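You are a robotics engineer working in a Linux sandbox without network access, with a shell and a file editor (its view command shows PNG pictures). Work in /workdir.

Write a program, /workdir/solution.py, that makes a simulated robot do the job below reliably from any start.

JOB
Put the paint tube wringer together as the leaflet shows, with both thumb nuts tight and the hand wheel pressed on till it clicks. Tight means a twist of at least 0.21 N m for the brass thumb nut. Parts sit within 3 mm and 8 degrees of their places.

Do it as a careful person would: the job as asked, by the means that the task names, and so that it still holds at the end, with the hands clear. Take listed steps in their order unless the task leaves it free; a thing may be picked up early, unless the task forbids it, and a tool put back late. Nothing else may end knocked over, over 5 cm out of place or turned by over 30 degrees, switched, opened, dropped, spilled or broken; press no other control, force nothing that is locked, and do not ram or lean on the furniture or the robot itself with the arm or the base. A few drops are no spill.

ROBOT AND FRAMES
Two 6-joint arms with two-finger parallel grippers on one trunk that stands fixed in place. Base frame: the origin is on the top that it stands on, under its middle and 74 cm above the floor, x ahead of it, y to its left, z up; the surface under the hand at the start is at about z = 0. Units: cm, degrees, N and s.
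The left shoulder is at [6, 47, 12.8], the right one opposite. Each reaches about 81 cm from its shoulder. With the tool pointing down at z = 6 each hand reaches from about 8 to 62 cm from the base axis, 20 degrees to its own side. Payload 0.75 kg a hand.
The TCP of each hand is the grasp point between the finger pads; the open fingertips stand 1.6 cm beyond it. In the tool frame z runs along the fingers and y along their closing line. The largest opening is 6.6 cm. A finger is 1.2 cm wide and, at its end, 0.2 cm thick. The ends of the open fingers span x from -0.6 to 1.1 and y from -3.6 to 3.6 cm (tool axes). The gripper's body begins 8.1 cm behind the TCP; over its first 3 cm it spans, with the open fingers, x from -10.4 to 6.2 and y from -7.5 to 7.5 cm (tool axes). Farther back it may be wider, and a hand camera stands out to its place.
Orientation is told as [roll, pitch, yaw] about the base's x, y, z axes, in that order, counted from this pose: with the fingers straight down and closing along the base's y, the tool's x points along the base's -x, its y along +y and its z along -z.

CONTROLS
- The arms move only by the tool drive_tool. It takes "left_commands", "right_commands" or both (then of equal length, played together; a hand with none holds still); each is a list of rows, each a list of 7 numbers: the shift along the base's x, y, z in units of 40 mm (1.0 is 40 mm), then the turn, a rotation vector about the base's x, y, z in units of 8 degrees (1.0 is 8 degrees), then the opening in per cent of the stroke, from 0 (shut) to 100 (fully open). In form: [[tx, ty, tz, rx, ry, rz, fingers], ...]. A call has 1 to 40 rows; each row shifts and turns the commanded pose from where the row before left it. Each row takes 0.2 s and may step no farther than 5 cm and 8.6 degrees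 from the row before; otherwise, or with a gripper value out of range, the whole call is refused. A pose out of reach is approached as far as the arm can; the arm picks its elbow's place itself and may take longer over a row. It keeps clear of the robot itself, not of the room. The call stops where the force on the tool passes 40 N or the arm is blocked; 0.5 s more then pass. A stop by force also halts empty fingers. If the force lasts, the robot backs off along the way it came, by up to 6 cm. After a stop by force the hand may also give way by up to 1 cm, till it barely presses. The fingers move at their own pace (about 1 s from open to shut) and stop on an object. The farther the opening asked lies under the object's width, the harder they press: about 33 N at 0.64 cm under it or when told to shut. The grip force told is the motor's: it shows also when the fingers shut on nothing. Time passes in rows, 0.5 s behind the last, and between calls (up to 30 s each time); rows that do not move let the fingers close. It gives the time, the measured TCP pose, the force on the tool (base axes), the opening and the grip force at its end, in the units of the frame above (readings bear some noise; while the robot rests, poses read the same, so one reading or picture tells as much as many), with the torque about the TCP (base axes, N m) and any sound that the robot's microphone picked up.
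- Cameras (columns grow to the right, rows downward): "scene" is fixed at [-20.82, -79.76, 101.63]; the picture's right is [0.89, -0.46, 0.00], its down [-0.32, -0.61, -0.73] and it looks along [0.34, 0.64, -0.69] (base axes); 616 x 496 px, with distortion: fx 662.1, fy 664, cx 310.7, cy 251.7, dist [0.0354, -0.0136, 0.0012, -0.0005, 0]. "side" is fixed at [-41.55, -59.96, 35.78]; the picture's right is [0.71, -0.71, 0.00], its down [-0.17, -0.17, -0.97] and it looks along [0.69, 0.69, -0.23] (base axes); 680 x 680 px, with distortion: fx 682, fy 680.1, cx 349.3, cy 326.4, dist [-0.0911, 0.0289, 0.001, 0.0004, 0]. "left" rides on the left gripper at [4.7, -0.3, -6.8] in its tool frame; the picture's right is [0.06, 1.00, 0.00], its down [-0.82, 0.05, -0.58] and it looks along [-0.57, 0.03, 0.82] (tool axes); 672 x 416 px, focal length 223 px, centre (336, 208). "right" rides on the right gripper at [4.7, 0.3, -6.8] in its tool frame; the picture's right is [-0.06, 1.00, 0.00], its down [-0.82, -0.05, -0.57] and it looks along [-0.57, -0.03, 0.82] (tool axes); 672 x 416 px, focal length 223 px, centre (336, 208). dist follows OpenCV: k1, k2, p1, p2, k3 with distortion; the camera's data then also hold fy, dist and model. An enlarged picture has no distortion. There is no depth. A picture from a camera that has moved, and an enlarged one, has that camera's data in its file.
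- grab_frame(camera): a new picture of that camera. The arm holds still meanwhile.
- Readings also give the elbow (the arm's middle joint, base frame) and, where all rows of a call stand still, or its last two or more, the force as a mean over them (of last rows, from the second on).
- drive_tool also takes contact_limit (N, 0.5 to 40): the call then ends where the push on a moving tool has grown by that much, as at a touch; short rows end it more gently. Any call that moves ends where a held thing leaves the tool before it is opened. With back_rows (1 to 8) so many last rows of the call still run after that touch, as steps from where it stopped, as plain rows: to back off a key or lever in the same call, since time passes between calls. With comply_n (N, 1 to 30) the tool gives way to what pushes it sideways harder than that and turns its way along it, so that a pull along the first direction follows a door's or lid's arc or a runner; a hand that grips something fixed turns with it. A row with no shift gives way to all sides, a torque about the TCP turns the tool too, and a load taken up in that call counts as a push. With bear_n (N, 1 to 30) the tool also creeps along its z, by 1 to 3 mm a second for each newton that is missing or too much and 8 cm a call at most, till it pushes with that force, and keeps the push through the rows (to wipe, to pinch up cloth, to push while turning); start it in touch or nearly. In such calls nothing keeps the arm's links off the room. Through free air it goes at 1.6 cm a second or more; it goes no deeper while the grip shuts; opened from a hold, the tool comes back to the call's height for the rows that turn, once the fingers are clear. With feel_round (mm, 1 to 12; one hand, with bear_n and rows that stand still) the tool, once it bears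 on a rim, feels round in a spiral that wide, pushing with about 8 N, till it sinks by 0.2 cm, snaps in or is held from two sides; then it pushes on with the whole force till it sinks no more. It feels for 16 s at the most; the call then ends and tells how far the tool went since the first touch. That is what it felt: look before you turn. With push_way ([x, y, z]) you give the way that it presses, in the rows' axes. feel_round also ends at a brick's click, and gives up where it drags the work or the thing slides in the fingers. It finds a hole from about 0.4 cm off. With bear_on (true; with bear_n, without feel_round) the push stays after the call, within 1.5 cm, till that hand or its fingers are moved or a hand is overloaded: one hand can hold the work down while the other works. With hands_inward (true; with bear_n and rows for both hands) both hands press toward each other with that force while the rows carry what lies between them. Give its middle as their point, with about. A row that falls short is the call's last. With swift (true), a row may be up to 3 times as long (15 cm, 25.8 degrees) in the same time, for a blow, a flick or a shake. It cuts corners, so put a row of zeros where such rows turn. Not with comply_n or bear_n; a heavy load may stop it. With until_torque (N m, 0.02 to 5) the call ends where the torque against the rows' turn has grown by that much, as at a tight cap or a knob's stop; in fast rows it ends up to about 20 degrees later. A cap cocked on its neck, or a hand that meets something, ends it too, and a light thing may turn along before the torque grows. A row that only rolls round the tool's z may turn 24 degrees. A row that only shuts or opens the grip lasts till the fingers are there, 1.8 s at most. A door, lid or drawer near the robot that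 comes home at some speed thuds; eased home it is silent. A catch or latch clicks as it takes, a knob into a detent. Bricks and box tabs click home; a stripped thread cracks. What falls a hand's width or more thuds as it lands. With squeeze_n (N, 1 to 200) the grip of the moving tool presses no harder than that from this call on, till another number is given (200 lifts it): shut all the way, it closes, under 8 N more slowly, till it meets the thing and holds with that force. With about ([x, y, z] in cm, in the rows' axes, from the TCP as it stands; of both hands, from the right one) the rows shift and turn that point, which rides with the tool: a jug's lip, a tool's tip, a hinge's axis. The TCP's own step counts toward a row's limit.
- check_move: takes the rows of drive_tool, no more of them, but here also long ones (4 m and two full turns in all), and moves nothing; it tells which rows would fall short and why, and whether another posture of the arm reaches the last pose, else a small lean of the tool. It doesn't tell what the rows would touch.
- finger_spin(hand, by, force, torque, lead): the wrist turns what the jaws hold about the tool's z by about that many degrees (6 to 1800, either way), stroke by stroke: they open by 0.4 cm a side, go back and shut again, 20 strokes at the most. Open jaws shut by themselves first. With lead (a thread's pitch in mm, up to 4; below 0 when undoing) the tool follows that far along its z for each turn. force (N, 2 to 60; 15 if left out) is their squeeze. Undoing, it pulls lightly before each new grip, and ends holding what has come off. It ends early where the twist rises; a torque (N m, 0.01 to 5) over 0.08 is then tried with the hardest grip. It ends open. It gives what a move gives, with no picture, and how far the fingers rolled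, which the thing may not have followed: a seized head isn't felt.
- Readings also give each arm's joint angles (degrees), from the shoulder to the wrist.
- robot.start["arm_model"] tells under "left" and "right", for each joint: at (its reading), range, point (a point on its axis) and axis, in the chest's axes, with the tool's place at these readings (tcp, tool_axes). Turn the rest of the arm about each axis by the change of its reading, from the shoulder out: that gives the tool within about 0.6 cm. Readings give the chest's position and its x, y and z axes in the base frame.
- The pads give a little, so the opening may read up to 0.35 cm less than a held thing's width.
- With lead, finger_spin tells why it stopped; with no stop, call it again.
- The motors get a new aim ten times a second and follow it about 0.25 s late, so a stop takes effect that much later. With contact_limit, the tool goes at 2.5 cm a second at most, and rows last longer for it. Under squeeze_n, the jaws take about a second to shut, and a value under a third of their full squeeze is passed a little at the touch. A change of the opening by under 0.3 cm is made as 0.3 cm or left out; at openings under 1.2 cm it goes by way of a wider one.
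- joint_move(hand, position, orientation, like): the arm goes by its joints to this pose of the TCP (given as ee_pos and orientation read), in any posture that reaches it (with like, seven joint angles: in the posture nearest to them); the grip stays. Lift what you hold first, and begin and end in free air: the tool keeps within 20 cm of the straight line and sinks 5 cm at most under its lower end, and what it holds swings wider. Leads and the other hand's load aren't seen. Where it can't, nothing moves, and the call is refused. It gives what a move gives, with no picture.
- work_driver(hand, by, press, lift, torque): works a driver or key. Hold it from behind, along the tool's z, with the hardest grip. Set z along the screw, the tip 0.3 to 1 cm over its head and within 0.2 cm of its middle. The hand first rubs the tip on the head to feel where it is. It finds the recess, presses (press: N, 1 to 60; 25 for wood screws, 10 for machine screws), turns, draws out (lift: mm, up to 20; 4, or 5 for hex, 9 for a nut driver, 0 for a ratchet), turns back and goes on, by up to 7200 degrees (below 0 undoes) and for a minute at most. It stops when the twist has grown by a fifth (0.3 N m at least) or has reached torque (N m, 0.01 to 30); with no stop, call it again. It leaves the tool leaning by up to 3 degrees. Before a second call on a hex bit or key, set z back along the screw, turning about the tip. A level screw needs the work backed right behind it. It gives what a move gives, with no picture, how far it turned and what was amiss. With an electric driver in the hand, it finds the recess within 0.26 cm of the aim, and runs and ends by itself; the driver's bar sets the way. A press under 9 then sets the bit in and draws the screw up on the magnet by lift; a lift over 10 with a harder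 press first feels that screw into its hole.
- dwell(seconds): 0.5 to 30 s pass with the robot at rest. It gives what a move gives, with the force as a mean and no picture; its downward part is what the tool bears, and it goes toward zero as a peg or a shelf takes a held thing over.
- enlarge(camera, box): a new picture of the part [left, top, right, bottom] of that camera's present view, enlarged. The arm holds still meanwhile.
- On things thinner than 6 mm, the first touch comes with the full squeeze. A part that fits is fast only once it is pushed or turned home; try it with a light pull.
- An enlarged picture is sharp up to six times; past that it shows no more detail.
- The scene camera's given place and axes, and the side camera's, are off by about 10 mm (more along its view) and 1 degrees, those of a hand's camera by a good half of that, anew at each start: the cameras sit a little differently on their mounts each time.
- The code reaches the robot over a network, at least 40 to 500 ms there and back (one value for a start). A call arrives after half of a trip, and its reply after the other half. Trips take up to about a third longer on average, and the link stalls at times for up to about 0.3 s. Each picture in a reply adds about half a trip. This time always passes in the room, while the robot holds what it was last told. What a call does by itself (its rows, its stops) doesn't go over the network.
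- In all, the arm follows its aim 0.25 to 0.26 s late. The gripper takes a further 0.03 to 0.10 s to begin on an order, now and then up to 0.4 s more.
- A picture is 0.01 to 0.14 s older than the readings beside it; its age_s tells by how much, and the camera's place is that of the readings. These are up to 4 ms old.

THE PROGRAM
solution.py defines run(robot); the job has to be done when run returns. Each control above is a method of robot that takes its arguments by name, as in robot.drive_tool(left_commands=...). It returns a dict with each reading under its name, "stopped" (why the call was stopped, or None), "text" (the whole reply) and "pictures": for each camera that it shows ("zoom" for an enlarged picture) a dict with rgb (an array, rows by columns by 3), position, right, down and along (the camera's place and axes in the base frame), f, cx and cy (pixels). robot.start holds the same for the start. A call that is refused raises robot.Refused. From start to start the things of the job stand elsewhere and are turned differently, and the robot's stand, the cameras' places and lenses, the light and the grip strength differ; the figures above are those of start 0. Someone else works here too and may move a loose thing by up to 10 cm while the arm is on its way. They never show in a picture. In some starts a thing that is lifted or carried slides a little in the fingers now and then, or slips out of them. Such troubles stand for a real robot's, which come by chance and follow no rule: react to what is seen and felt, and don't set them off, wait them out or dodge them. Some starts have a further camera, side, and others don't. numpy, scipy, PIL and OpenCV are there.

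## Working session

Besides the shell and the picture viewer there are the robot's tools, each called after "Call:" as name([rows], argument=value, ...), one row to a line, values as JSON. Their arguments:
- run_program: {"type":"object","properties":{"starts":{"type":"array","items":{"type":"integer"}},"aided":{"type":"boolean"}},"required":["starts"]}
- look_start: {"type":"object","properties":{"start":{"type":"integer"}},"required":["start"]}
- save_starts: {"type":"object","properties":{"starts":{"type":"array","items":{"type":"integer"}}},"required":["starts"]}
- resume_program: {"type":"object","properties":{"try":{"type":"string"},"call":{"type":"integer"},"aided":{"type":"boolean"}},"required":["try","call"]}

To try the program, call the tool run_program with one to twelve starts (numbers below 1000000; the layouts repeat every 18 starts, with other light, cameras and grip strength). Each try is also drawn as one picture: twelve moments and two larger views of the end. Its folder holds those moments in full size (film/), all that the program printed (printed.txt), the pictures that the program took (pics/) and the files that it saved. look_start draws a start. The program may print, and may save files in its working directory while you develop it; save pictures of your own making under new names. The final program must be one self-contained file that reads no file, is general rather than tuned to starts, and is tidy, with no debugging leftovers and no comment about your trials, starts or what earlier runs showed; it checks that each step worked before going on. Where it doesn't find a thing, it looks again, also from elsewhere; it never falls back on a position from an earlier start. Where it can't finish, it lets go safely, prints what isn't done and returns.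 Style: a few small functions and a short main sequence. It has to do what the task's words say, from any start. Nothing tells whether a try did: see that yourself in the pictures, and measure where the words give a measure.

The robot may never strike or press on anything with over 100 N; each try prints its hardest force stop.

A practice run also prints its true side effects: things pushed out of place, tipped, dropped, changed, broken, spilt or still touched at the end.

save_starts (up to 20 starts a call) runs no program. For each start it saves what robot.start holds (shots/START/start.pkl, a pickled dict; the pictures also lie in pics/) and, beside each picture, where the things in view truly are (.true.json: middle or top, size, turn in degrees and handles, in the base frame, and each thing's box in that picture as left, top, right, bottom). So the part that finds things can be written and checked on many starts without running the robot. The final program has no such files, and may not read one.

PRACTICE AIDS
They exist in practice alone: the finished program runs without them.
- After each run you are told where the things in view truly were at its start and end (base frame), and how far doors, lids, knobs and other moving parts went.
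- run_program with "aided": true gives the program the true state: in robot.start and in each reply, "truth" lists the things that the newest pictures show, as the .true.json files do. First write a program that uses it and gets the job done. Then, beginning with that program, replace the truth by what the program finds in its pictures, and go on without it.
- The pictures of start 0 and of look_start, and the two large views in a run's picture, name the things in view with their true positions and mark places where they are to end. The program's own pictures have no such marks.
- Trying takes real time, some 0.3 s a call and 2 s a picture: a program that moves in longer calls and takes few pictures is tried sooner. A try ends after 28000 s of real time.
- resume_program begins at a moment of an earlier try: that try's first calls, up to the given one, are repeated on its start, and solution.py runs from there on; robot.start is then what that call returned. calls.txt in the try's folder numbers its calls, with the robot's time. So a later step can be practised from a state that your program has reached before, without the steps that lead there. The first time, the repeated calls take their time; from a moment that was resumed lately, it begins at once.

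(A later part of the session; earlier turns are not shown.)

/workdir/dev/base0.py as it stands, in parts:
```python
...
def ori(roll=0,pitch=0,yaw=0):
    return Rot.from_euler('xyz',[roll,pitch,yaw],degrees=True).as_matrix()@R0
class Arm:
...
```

View /workdir/v/a.png

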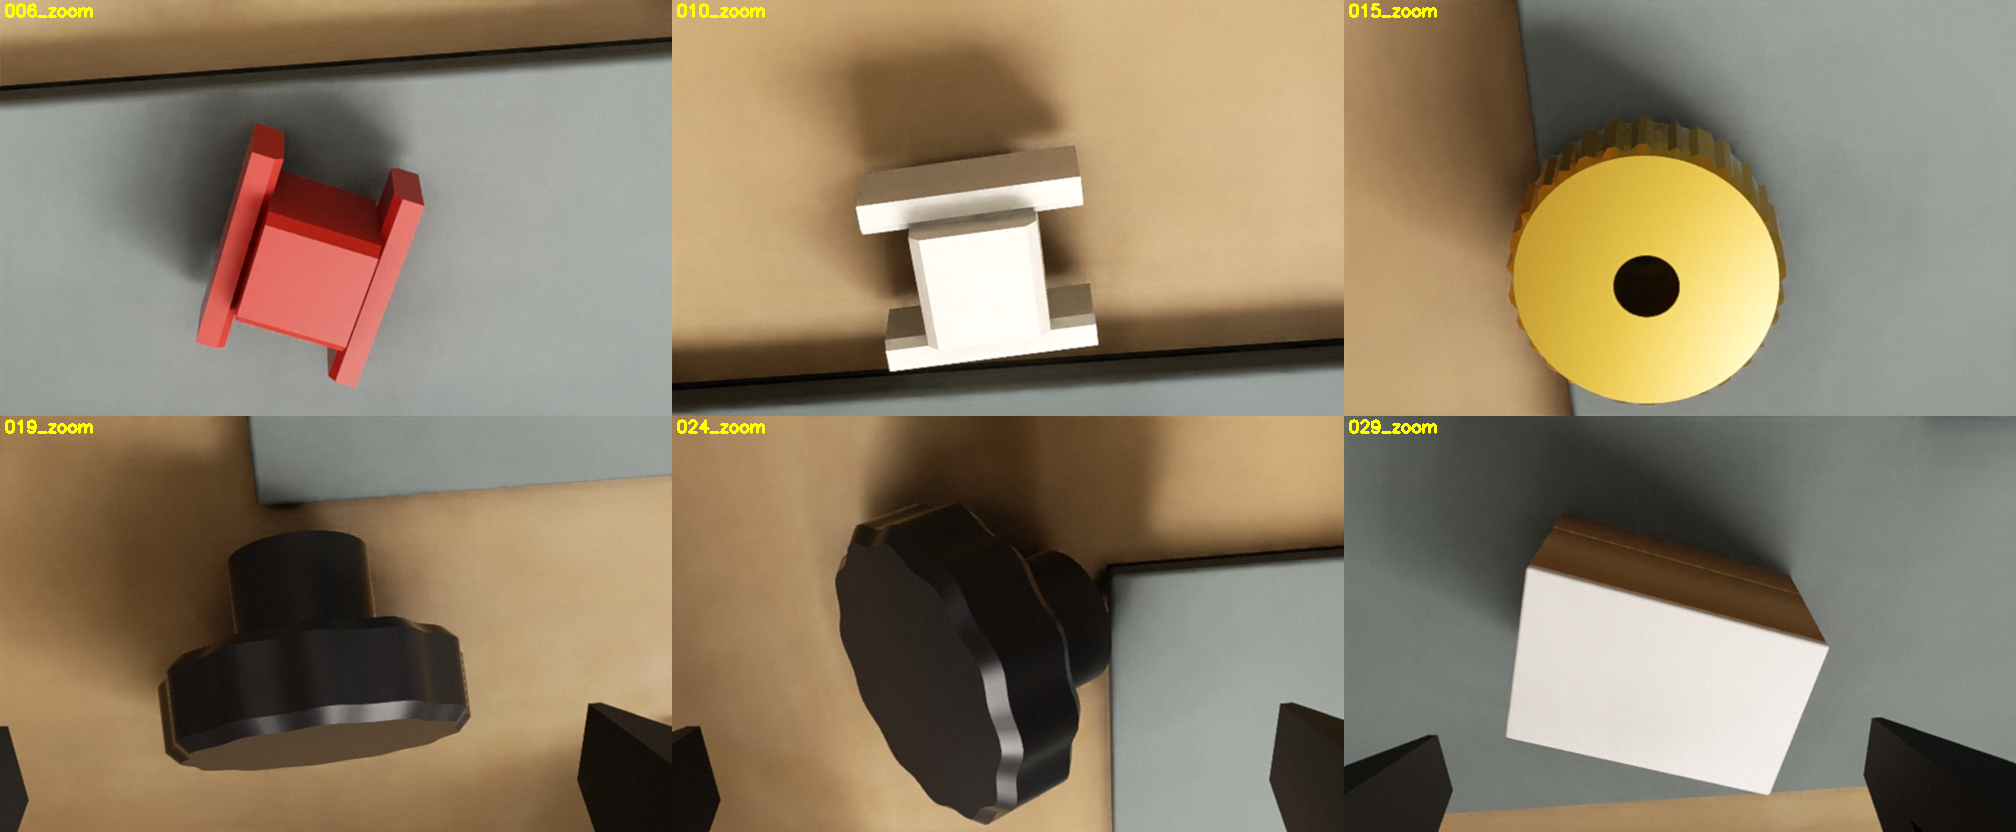

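View /workdir/v/b.png

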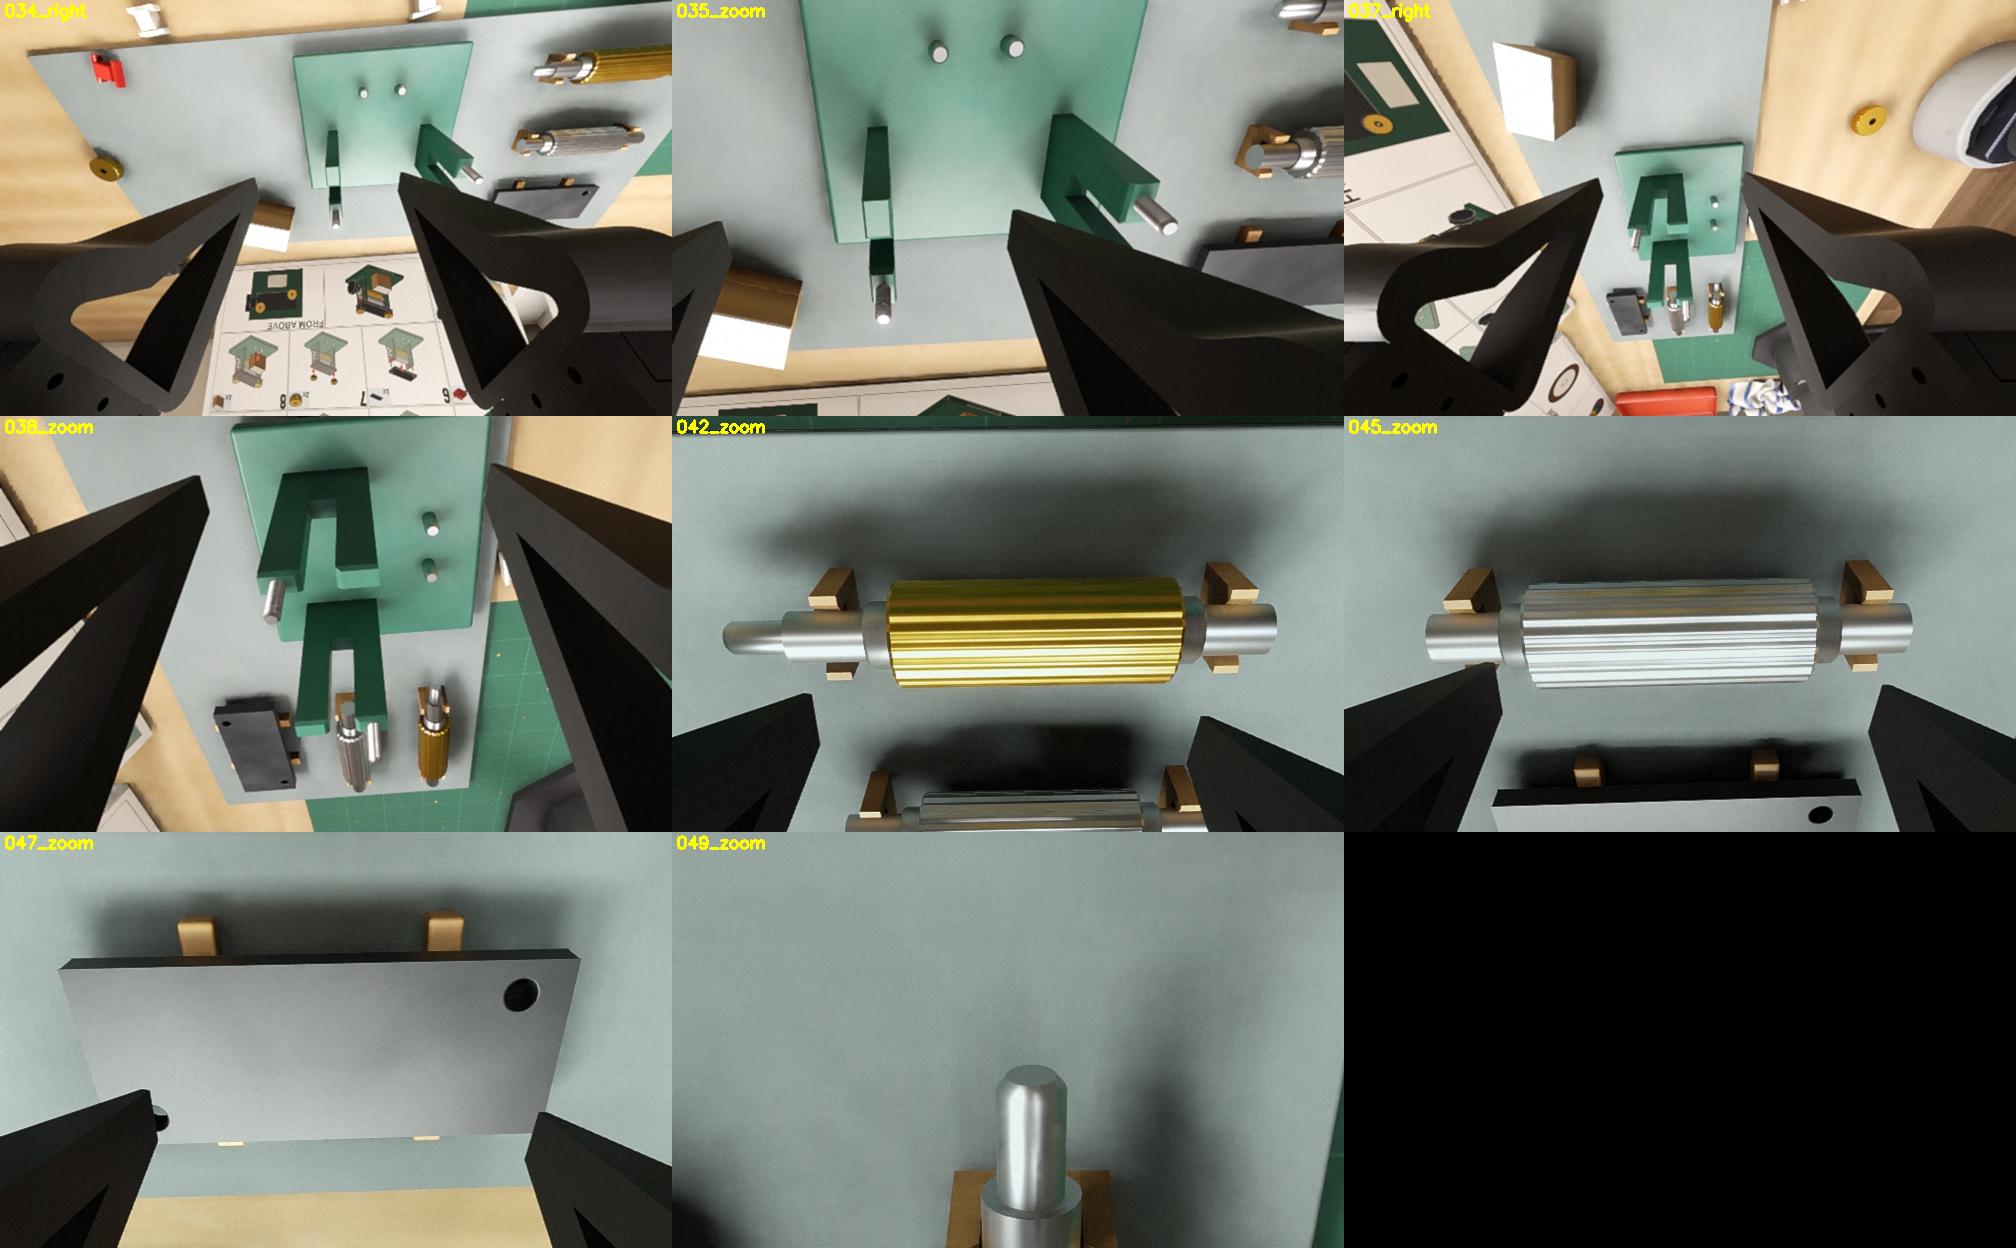

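```bash
cd /workdir; cat dev/base0.py > solution.py; cat >> solution.py <<'E'
def run(robot):
    import time,pickle
    L,R=Arm(robot,'left'),Arm(robot,'right')
    log=[]
    def go(A,p,Rm=None,**kw):
        r=A.go(p,Rm,**kw); log.append((A.name,A.cp.copy(),A.cR.copy(),{k:v for k,v in r.items() if k not in('pictures','text','truth')}))
    t=time.time()
    R.go([20,-25,22],ori())
    c=np.array([27,9,19.])
    go(L,c,ori())
    rng=np.random.default_rng(1)
    for ax in range(3):
        e=np.eye(3)[ax]
        for d in list(np.arange(0,1.6,.25))+list(np.arange(1.5,-1.6,-.25))+list(np.arange(-1.5,.1,.25)):
            go(L,c+e*d)
    print('T',time.time()-t)
    for i in range(60):
        go(L,c+rng.uniform(-1,1,3)*1.5,Rot.from_rotvec(rng.uniform(-1,1,3)*5,degrees=True).as_matrix()@ori(),extra=(i%3==0)*4)
    print('T',time.time()-t)
    for i in range(40):
        go(R,np.array([22,-20,14])+rng.uniform(-1,1,3)*[8,8,4],Rot.from_rotvec(rng.uniform(-1,1,3)*[15,15,40],degrees=True).as_matrix()@ori())
    print('T',time.time()-t)
    pickle.dump(log,open('log.pkl','wb'))
    print(robot.check_move(left_commands=[[5,-5,-3,0,0,0,100]])['text'])
E
```

```text
(no output)
```

Call:
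run_program(starts=[0,1,4])

```text
start 0: the program ran to its end; ended at 201 s after 184 calls; force stops 0; side effects: none; picture: runs/004_start0/film.png
truly, at the start (base frame, cm): brass roller middle [25.0, 28.2, 2.4], turned -54.0 degrees; steel roller middle [31.5, 29.0, 2.4], turned -55.0 degrees; white spacer block middle [19.7, 12.4, 0.7], turned 11.0 degrees; red pressure block middle [22.6, -14.8, 1.3], turned -112.0 degrees; white spacer block middle [19.5, -9.8, 0.7], turned -176.0 degrees; red pressure block middle [17.2, -24.1, 0.7], turned 146.0 degrees; bridge plate middle [39.5, 29.0, 1.8], turned -90.0 degrees; tube bed middle [39.4, -4.3, 3.0], turned -109.0 degrees; brass thumb nut middle [10.3, 0.6, 0.7], turned -158.0 degrees; brass thumb nut middle [31.5, -20.9, 1.3], turned 115.0 degrees; hand wheel middle [47.0, -21.3, 1.7], turned 150.0 degrees; wringer frame middle [29.0, 9.0, 6.5], turned -90.0 degrees; wringer board middle [33.0, 9.0, 1.3], turned -90.0 degrees; wringer leaflet middle [58.6, 6.8, 13.3], turned -88.0 degrees
truly, at the end (base frame, cm): brass roller middle [25.0, 28.2, 2.4], turned -54.0 degrees; steel roller middle [31.5, 29.0, 2.4], turned -55.0 degrees; white spacer block middle [19.7, 12.4, 0.7], turned 11.0 degrees; red pressure block middle [22.6, -14.8, 1.3], turned -112.0 degrees; white spacer block middle [19.5, -9.8, 0.7], turned -176.0 degrees; red pressure block middle [17.2, -24.1, 0.7], turned 146.0 degrees; bridge plate middle [39.5, 29.0, 1.8], turned -90.0 degrees; tube bed middle [39.4, -4.3, 3.0], turned -109.0 degrees; brass thumb nut middle [10.3, 0.6, 0.7], turned -158.0 degrees; brass thumb nut middle [31.5, -20.9, 1.3], turned 115.0 degrees; hand wheel middle [47.0,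 -21.3, 1.7], turned 150.0 degrees; wringer frame middle [29.0, 9.0, 6.5], turned -90.0 degrees; wringer board middle [33.0, 9.0, 1.3], turned -90.0 degrees; wringer leaflet middle [58.6, 6.8, 13.3], turned -88.0 degrees
F [-1.8, -1.3, -5.7] 6.59 None 165.2
right cmd [ 28.21 -13.51  17.23] err [-0.24 -0.42  0.63] [ 0.9 -0.1  0.5] F [-4.9, -10.1, -5.3] 6.59 None 166.6
right cmd [ 28.27 -21.29  12.12] err [-0.34 -0.01  0.29] [ 0.1  0.8 -0. ] F [4.7, 8.7, 0.3] 6.59 None 168.0
right cmd [ 14.32 -25.36  12.49] err [ 0.01 -0.23  0.94] [0.4 0.3 0. ] F [2.4, 7.6, 2.3] 6.59 None 169.6
right cmd [ 17.32 -19.01  16.22] err [-0.56 -0.64  0.72] [-0.4 -1.   0.2] F [-3.0, -5.1, -3.2] 6.59 None 171.8
right cmd [ 26.67 -17.19  13.37] err [-0.43 -0.56  0.68] [ 1.1  0.4 -0.4] F [-3.8, -8.6, -3.1] 6.59 None 174.0
right cmd [ 15.34 -23.    12.04] err [-0.   -0.09  0.69] [-0.5 -1.1  0. ] F [2.5, 8.1, 2.2] 6.59 None 176.2
right cmd [ 19.93 -22.77  15.74] err [-0.45 -0.42  0.62] [ 1.1 -0.7 -0.4] F [-4.1, -6.6, -4.6] 6.59 None 177.8
right cmd [ 28.2  -16.27  13.26] err [-0.7  -0.51  0.49] [ 0.5  0.8 -0.2] F [-5.7, -6.7, -1.5] 6.59 None 179.2
right cmd [ 16.21 -21.21  14.28] err [ 0.17 -0.1   0.54] [ 0.3 -0.6  0.2] F [2.7, 7.3, 1.1] 6.59 None 180.6
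right cmd [ 20.62 -17.01  12.63] err [-0.51 -0.74  0.78] [-0.4 -0.9  0.6] F [-4.5, -7.4, -1.5] 6.59 None 182.0
right cmd [ 19.22 -12.88  17.73] err [-0.21 -0.27 -0.08] [-0.5  1.  -0.4] F [1.8, 5.0, 0.1] 6.59 None 184.2
right cmd [ 28.96 -13.57  15.72] err [-0.5  -0.4   0.76] [ 0.6 -0.4  0.1] F [-5.6, -7.8, -3.8] 6.59 None 185.6
right cmd [ 26.61 -19.97  11.81] err [-0.04 -0.01  1.16] [ 1.8 -0.5 -0.6] F [1.8, 0.8, 2.3] 6.59 None 186.8
right cmd [ 16.84 -14.84  12.4 ] err [-0.08 -0.22  0.42] [-0.7 -0.4  0.1] F [3.7, 8.9, 1.5] 6.59 None 188.8
right cmd [ 16.81 -26.86  10.6 ] err [-0.13 -0.07  0.7 ] [ 1.   0.4 -0.2] F [4.0, 7.6, 0.9] 6.59 None 190.8
right cmd [ 22.28 -25.94  14.2 ] err [-0.43 -0.44  0.69] [ 0.1 -0.9  0.8] F [-5.3, -5.4, -3.3] 6.59 None 192.8
right cmd [ 20.95 -14.07  13.07] err [-0.22 -0.66  0.69] [ 0.  -1.  -0.2] F [-3.6, -7.4, -2.6] 6.59 None 194.2
right cmd [ 25.61 -20.26  16.3 ] err [-0.17  0.14  0.15] [ 0.1  0.3 -0.1] F [4.3, 6.5, -0.6] 6.59 None 195.5
right cmd [ 27.86 -13.36  15.05] err [-0.64 -0.56  0.58] [ 0.   0.4 -0.5] F [-6.4, -6.9, -2.2] 6.59 None 197.3
right cmd [ 28.32 -23.65  17.89] err [0.01 0.13 0.33] [-0.1 -0.2  0.6] F [6.0, 7.2, 2.0] 6.59 None 199.3
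right cmd [ 27.14 -22.61  15.51] err [-0.08 -0.13  1.32] [ 1.2 -0.7 -0.6] F [1.9, 1.3, 3.9] 6.59 None 200.5
T 247.08353471755981
left hand would fall short: row 1 (row 1: the arm is stretched; short by 14.5 cm and 0.0 degrees; no clear posture reaches the last pose from here)

start 1: the program ran to its end; ended at 248 s after 184 calls; force stops 0; side effects: none; picture: runs/004_start1/film.png
truly, at the start (base frame, cm): brass roller middle [25.0, 28.2, 2.4], turned -54.0 degrees; steel roller middle [31.5, 29.0, 2.4], turned -56.0 degrees; white spacer block middle [17.0, 3.4, 0.7], turned -153.0 degrees; red pressure block middle [10.0, -13.7, 0.7], turned 137.0 degrees; white spacer block middle [20.1, -9.5, 0.8], turned -100.0 degrees; red pressure block middle [11.5, -23.8, 0.7], turned -179.0 degrees; bridge plate middle [39.5, 29.0, 1.8], turned -90.0 degrees; tube bed middle [41.1, -6.0, 3.0], turned -70.0 degrees; brass thumb nut middle [12.6, 3.7, 0.7], turned 175.0 degrees; brass thumb nut middle [31.8, -20.8, 1.3], turned -15.0 degrees; hand wheel middle [37.3, -17.9, 2.1], turned -2.0 degrees; wringer frame middle [29.0, 9.0, 6.5], turned -90.0 degrees; wringer board middle [33.0, 9.0, 1.3], turned -90.0 degrees; wringer leaflet middle [57.9, -1.2, 13.3], turned -88.0 degrees
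truly, at the end (base frame, cm): brass roller middle [25.0, 28.2, 2.4], turned -54.0 degrees; steel roller middle [31.5, 29.0, 2.4], turned -56.0 degrees; white spacer block middle [17.0, 3.4, 0.7], turned -153.0 degrees; red pressure block middle [10.0, -13.7, 0.7], turned 137.0 degrees; white spacer block middle [20.1, -9.5, 0.8], turned -100.0 degrees; red pressure block middle [11.5, -23.8, 0.7], turned -179.0 degrees; bridge plate middle [39.5, 29.0, 1.8], turned -90.0 degrees; tube bed middle [41.1, -6.0, 3.0], turned -70.0 degrees; brass thumb nut middle [12.6, 3.7, 0.7], turned 175.0 degrees; brass thumb nut middle [31.8, -20.8, 1.3], turned -15.0 degrees; hand wheel middle [37.3, -17.9, 2.1], turned -2.0 degrees; wringer frame middle [29.0, 9.0, 6.5], turned -90.0 degrees; wringer board middle [33.0, 9.0, 1.3], turned -90.0 degrees; wringer leaflet middle [57.9, -1.2, 13.3], turned -88.0 degrees
2] F [-1.4, -0.7, -5.2] 6.61 None 206.8
right cmd [ 28.21 -13.51  17.23] err [-0.15 -0.37  0.57] [ 0.9 -0.2  0.4] F [-4.8, -9.1, -3.1] 6.61 None 208.5
right cmd [ 28.27 -21.29  12.12] err [-0.23 -0.01  0.08] [-0.2  1.4  0.1] F [4.8, 9.7, -0.1] 6.61 None 210.1
right cmd [ 14.32 -25.36  12.49] err [ 0.21 -0.05  0.47] [-0.1  0.5 -0. ] F [3.3, 7.4, 1.5] 6.61 None 212.0
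right cmd [ 17.32 -19.01  16.22] err [-0.49 -0.53  0.74] [ 0.  -0.9 -0. ] F [-4.4, -6.6, -1.0] 6.61 None 214.4
right cmd [ 26.67 -17.19  13.37] err [-0.33 -0.35  0.74] [ 1.4  0.5 -0.3] F [-3.3, -8.4, -2.9] 6.61 None 216.9
right cmd [ 15.34 -23.    12.04] err [ 0.03 -0.13  0.35] [-0.7 -0.8  0.1] F [2.8, 8.6, 0.6] 6.61 None 219.3
right cmd [ 19.93 -22.77  15.74] err [-0.26 -0.39  0.8 ] [ 1.2 -0.4 -0.1] F [-4.4, -6.3, -3.7] 6.61 None 221.2
right cmd [ 28.2  -16.27  13.26] err [-0.53 -0.43  0.62] [ 0.6  1.1 -0.1] F [-4.9, -6.3, -0.4] 6.61 None 222.8
right cmd [ 16.21 -21.21  14.28] err [0.15 0.15 0.57] [ 0.  -0.2  0. ] F [4.1, 8.2, -0.3] 6.61 None 224.5
right cmd [ 20.62 -17.01  12.63] err [-0.48 -0.51  0.82] [-0.2 -1.   0.5] F [-3.8, -5.9, -0.5] 6.61 None 226.2
right cmd [ 19.22 -12.88  17.73] err [-0.2  -0.1  -0.03] [-0.4  0.8 -0.3] F [3.9, 8.9, 1.3] 6.61 None 228.6
right cmd [ 28.96 -13.57  15.72] err [-0.29 -0.27  0.69] [ 0.8 -0.6  0.2] F [-5.7, -7.4, -3.1] 6.61 None 230.3
right cmd [ 26.61 -19.97  11.81] err [0.05 0.05 1.24] [ 2.  -0.3 -0.7] F [0.4, -0.6, 3.7] 6.61 None 231.8
right cmd [ 16.84 -14.84  12.4 ] err [-0.03 -0.04  0.18] [-0.9 -0.1 -0. ] F [2.8, 9.1, 1.1] 6.61 None 234.0
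right cmd [ 16.81 -26.86  10.6 ] err [-0.16  0.05  0.63] [ 0.7  0.9 -0.3] F [3.5, 7.7, -1.9] 6.61 None 236.3
right cmd [ 22.28 -25.94  14.2 ] err [-0.46 -0.41  0.28] [-0.3 -0.1  0.5] F [-0.2, -0.5, -3.6] 6.61 None 238.5
right cmd [ 20.95 -14.07  13.07] err [-0.02 -0.62  0.67] [ 0.5 -1.2 -0.3] F [-4.2, -7.1, -2.5] 6.61 None 240.2
right cmd [ 25.61 -20.26  16.3 ] err [-0.28  0.24 -0.24] [ 0.1  0.5 -0.1] F [4.8, 7.7, -0.1] 6.61 None 241.6
right cmd [ 27.86 -13.36  15.05] err [-0.56 -0.57  0.64] [ 0.3  0.5 -0.2] F [-4.5, -6.7, -0.7] 6.61 None 243.7
right cmd [ 28.32 -23.65  17.89] err [0.03 0.17 0.14] [0.2 0.  0.7] F [6.5, 7.1, 1.3] 6.61 None 245.9
right cmd [ 27.14 -22.61  15.51] err [ 0.04 -0.25  1.17] [ 1.4 -0.6 -0.5] F [0.5, 0.3, 4.4] 6.61 None 247.4
T 286.42731833457947
left hand would fall short: row 1 (row 1: the arm is stretched; short by 14.7 cm and 0.0 degrees; no clear posture reaches the last pose from here)

start 4: the program ran to its end; ended at 230 s after 184 calls; force stops 0; side effects: none; picture: runs/004_start4/film.png
truly, at the start (base frame, cm): brass roller middle [25.0, 28.2, 2.4], turned -55.0 degrees; steel roller middle [31.5, 29.0, 2.4], turned -56.0 degrees; white spacer block middle [13.1, 3.3, 0.7], turned -155.0 degrees; red pressure block middle [31.3, -11.9, 1.3], turned -102.0 degrees; white spacer block middle [20.6, -8.3, 1.1], turned 70.0 degrees; red pressure block middle [18.3, -21.0, 0.7], turned 179.0 degrees; bridge plate middle [39.5, 29.0, 1.8], turned -90.0 degrees; tube bed middle [42.1, 3.0, 3.0], turned 81.0 degrees; brass thumb nut middle [29.6, -2.0, 1.3], turned -119.0 degrees; brass thumb nut middle [13.9, -11.7, 0.7], turned 105.0 degrees; hand wheel middle [46.7, -23.1, 1.7], turned -113.0 degrees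; wringer frame middle [29.0, 9.0, 6.5], turned -90.0 degrees; wringer board middle [33.0, 9.0, 1.3], turned -90.0 degrees; wringer leaflet middle [57.9, 11.2, 13.3], turned -92.0 degrees
truly, at the end (base frame, cm): brass roller middle [25.0, 28.2, 2.4], turned -55.0 degrees; steel roller middle [31.5, 29.0, 2.4], turned -56.0 degrees; white spacer block middle [13.1, 3.3, 0.7], turned -155.0 degrees; red pressure block middle [31.3, -11.9, 1.3], turned -102.0 degrees; white spacer block middle [20.6, -8.3, 1.1], turned 70.0 degrees; red pressure block middle [18.3, -21.0, 0.7], turned 179.0 degrees; bridge plate middle [39.5, 29.0, 1.8], turned -90.0 degrees; tube bed middle [42.1, 3.0, 3.0], turned 81.0 degrees; brass thumb nut middle [29.6, -2.0, 1.3], turned -119.0 degrees; brass thumb nut middle [13.9, -11.7, 0.7], turned 105.0 degrees; hand wheel middle [46.7, -23.1, 1.7], turned -113.0 degrees; wringer frame middle [29.0, 9.0, 6.5], turned -90.0 degrees; wringer board middle [33.0, 9.0, 1.3], turned -90.0 degrees; wringer leaflet middle [57.9, 11.2, 13.3], turned -92.0 degrees
.1] F [-0.9, -1.4, -5.1] 6.59 None 190.8
right cmd [ 28.21 -13.51  17.23] err [-0.07 -0.31  0.58] [ 0.9 -0.4  0.6] F [-3.7, -7.8, -3.0] 6.59 None 192.3
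right cmd [ 28.27 -21.29  12.12] err [-0.14  0.04  0.07] [-0.  1. -0.] F [4.7, 8.3, 0.5] 6.59 None 194.0
right cmd [ 14.32 -25.36  12.49] err [0.31 0.04 0.71] [ 0.   0.4 -0.1] F [2.2, 6.4, 2.0] 6.59 None 195.7
right cmd [ 17.32 -19.01  16.22] err [-0.47 -0.74  0.78] [-0.4 -1.   0.3] F [-3.4, -5.6, -2.0] 6.59 None 198.1
right cmd [ 26.67 -17.19  13.37] err [-0.27 -0.56  0.67] [ 1.1  0.2 -0.1] F [-3.7, -7.0, -0.5] 6.59 None 200.4
right cmd [ 15.34 -23.    12.04] err [-0.19 -0.16  0.54] [-0.7 -1.2 -0.3] F [2.8, 6.8, 2.0] 6.59 None 202.7
right cmd [ 19.93 -22.77  15.74] err [-0.36 -0.27  0.7 ] [ 1.1 -0.9 -0.3] F [-4.2, -5.2, -3.4] 6.59 None 204.5
right cmd [ 28.2  -16.27  13.26] err [-0.43 -0.7   0.53] [ 0.6  0.6 -0.2] F [-4.8, -6.3, -1.7] 6.59 None 206.1
right cmd [ 16.21 -21.21  14.28] err [-0.05 -0.13  0.45] [ 0.1 -0.6  0.2] F [3.8, 6.5, 0.2] 6.59 None 207.6
right cmd [ 20.62 -17.01  12.63] err [-0.41 -0.5   0.6 ] [-0.3 -0.9  0.2] F [-4.3, -6.4, -1.2] 6.59 None 209.3
right cmd [ 19.22 -12.88  17.73] err [-0.19 -0.11 -0.1 ] [-0.4  0.7 -0.5] F [3.2, 6.2, 1.4] 6.59 None 211.7
right cmd [ 28.96 -13.57  15.72] err [-0.33 -0.37  0.31] [ 1.  -0.7 -0. ] F [-5.4, -6.6, -2.9] 6.59 None 213.2
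right cmd [ 26.61 -19.97  11.81] err [-0.05 -0.04  0.76] [ 1.7 -0.7 -0.7] F [0.7, -0.4, 3.0] 6.59 None 214.5
right cmd [ 16.84 -14.84  12.4 ] err [-0.14 -0.24  0.07] [-0.8 -0.4  0.2] F [3.1, 8.7, 0.3] 6.59 None 216.7
right cmd [ 16.81 -26.86  10.6 ] err [-0.08 -0.19  0.64] [0.8 0.4 0. ] F [2.8, 6.3, -0.3] 6.59 None 218.9
right cmd [ 22.28 -25.94  14.2 ] err [-0.36 -0.31  0.65] [ 0.1 -0.9  0.7] F [-2.9, -4.3, -3.8] 6.59 None 221.1
right cmd [ 20.95 -14.07  13.07] err [-0.08 -0.66  0.47] [ 0.2 -1.2 -0.2] F [-3.5, -7.2, -2.7] 6.59 None 222.7
right cmd [ 25.61 -20.26  16.3 ] err [-0.1   0.15 -0.06] [-0.2  0.2  0.1] F [4.2, 4.9, -1.6] 6.59 None 224.1
right cmd [ 27.86 -13.36  15.05] err [-0.54 -0.5   0.51] [ 0.3  0.2 -0.4] F [-6.2, -5.0, -2.1] 6.59 None 226.1
right cmd [ 28.32 -23.65  17.89] err [-0.02  0.21  0.08] [ 0.  -0.3  0.5] F [5.1, 6.0, 0.4] 6.59 None 228.2
right cmd [ 27.14 -22.61  15.51] err [-0.05 -0.14  1.05] [ 1.  -0.8 -0.2] F [0.6, 0.6, 3.7] 6.59 None 229.6
T 268.888151884079
left hand would fall short: row 1 (row 1: the arm is stretched; short by 14.8 cm and 0.0 degrees; no clear posture reaches the last pose from here)
```

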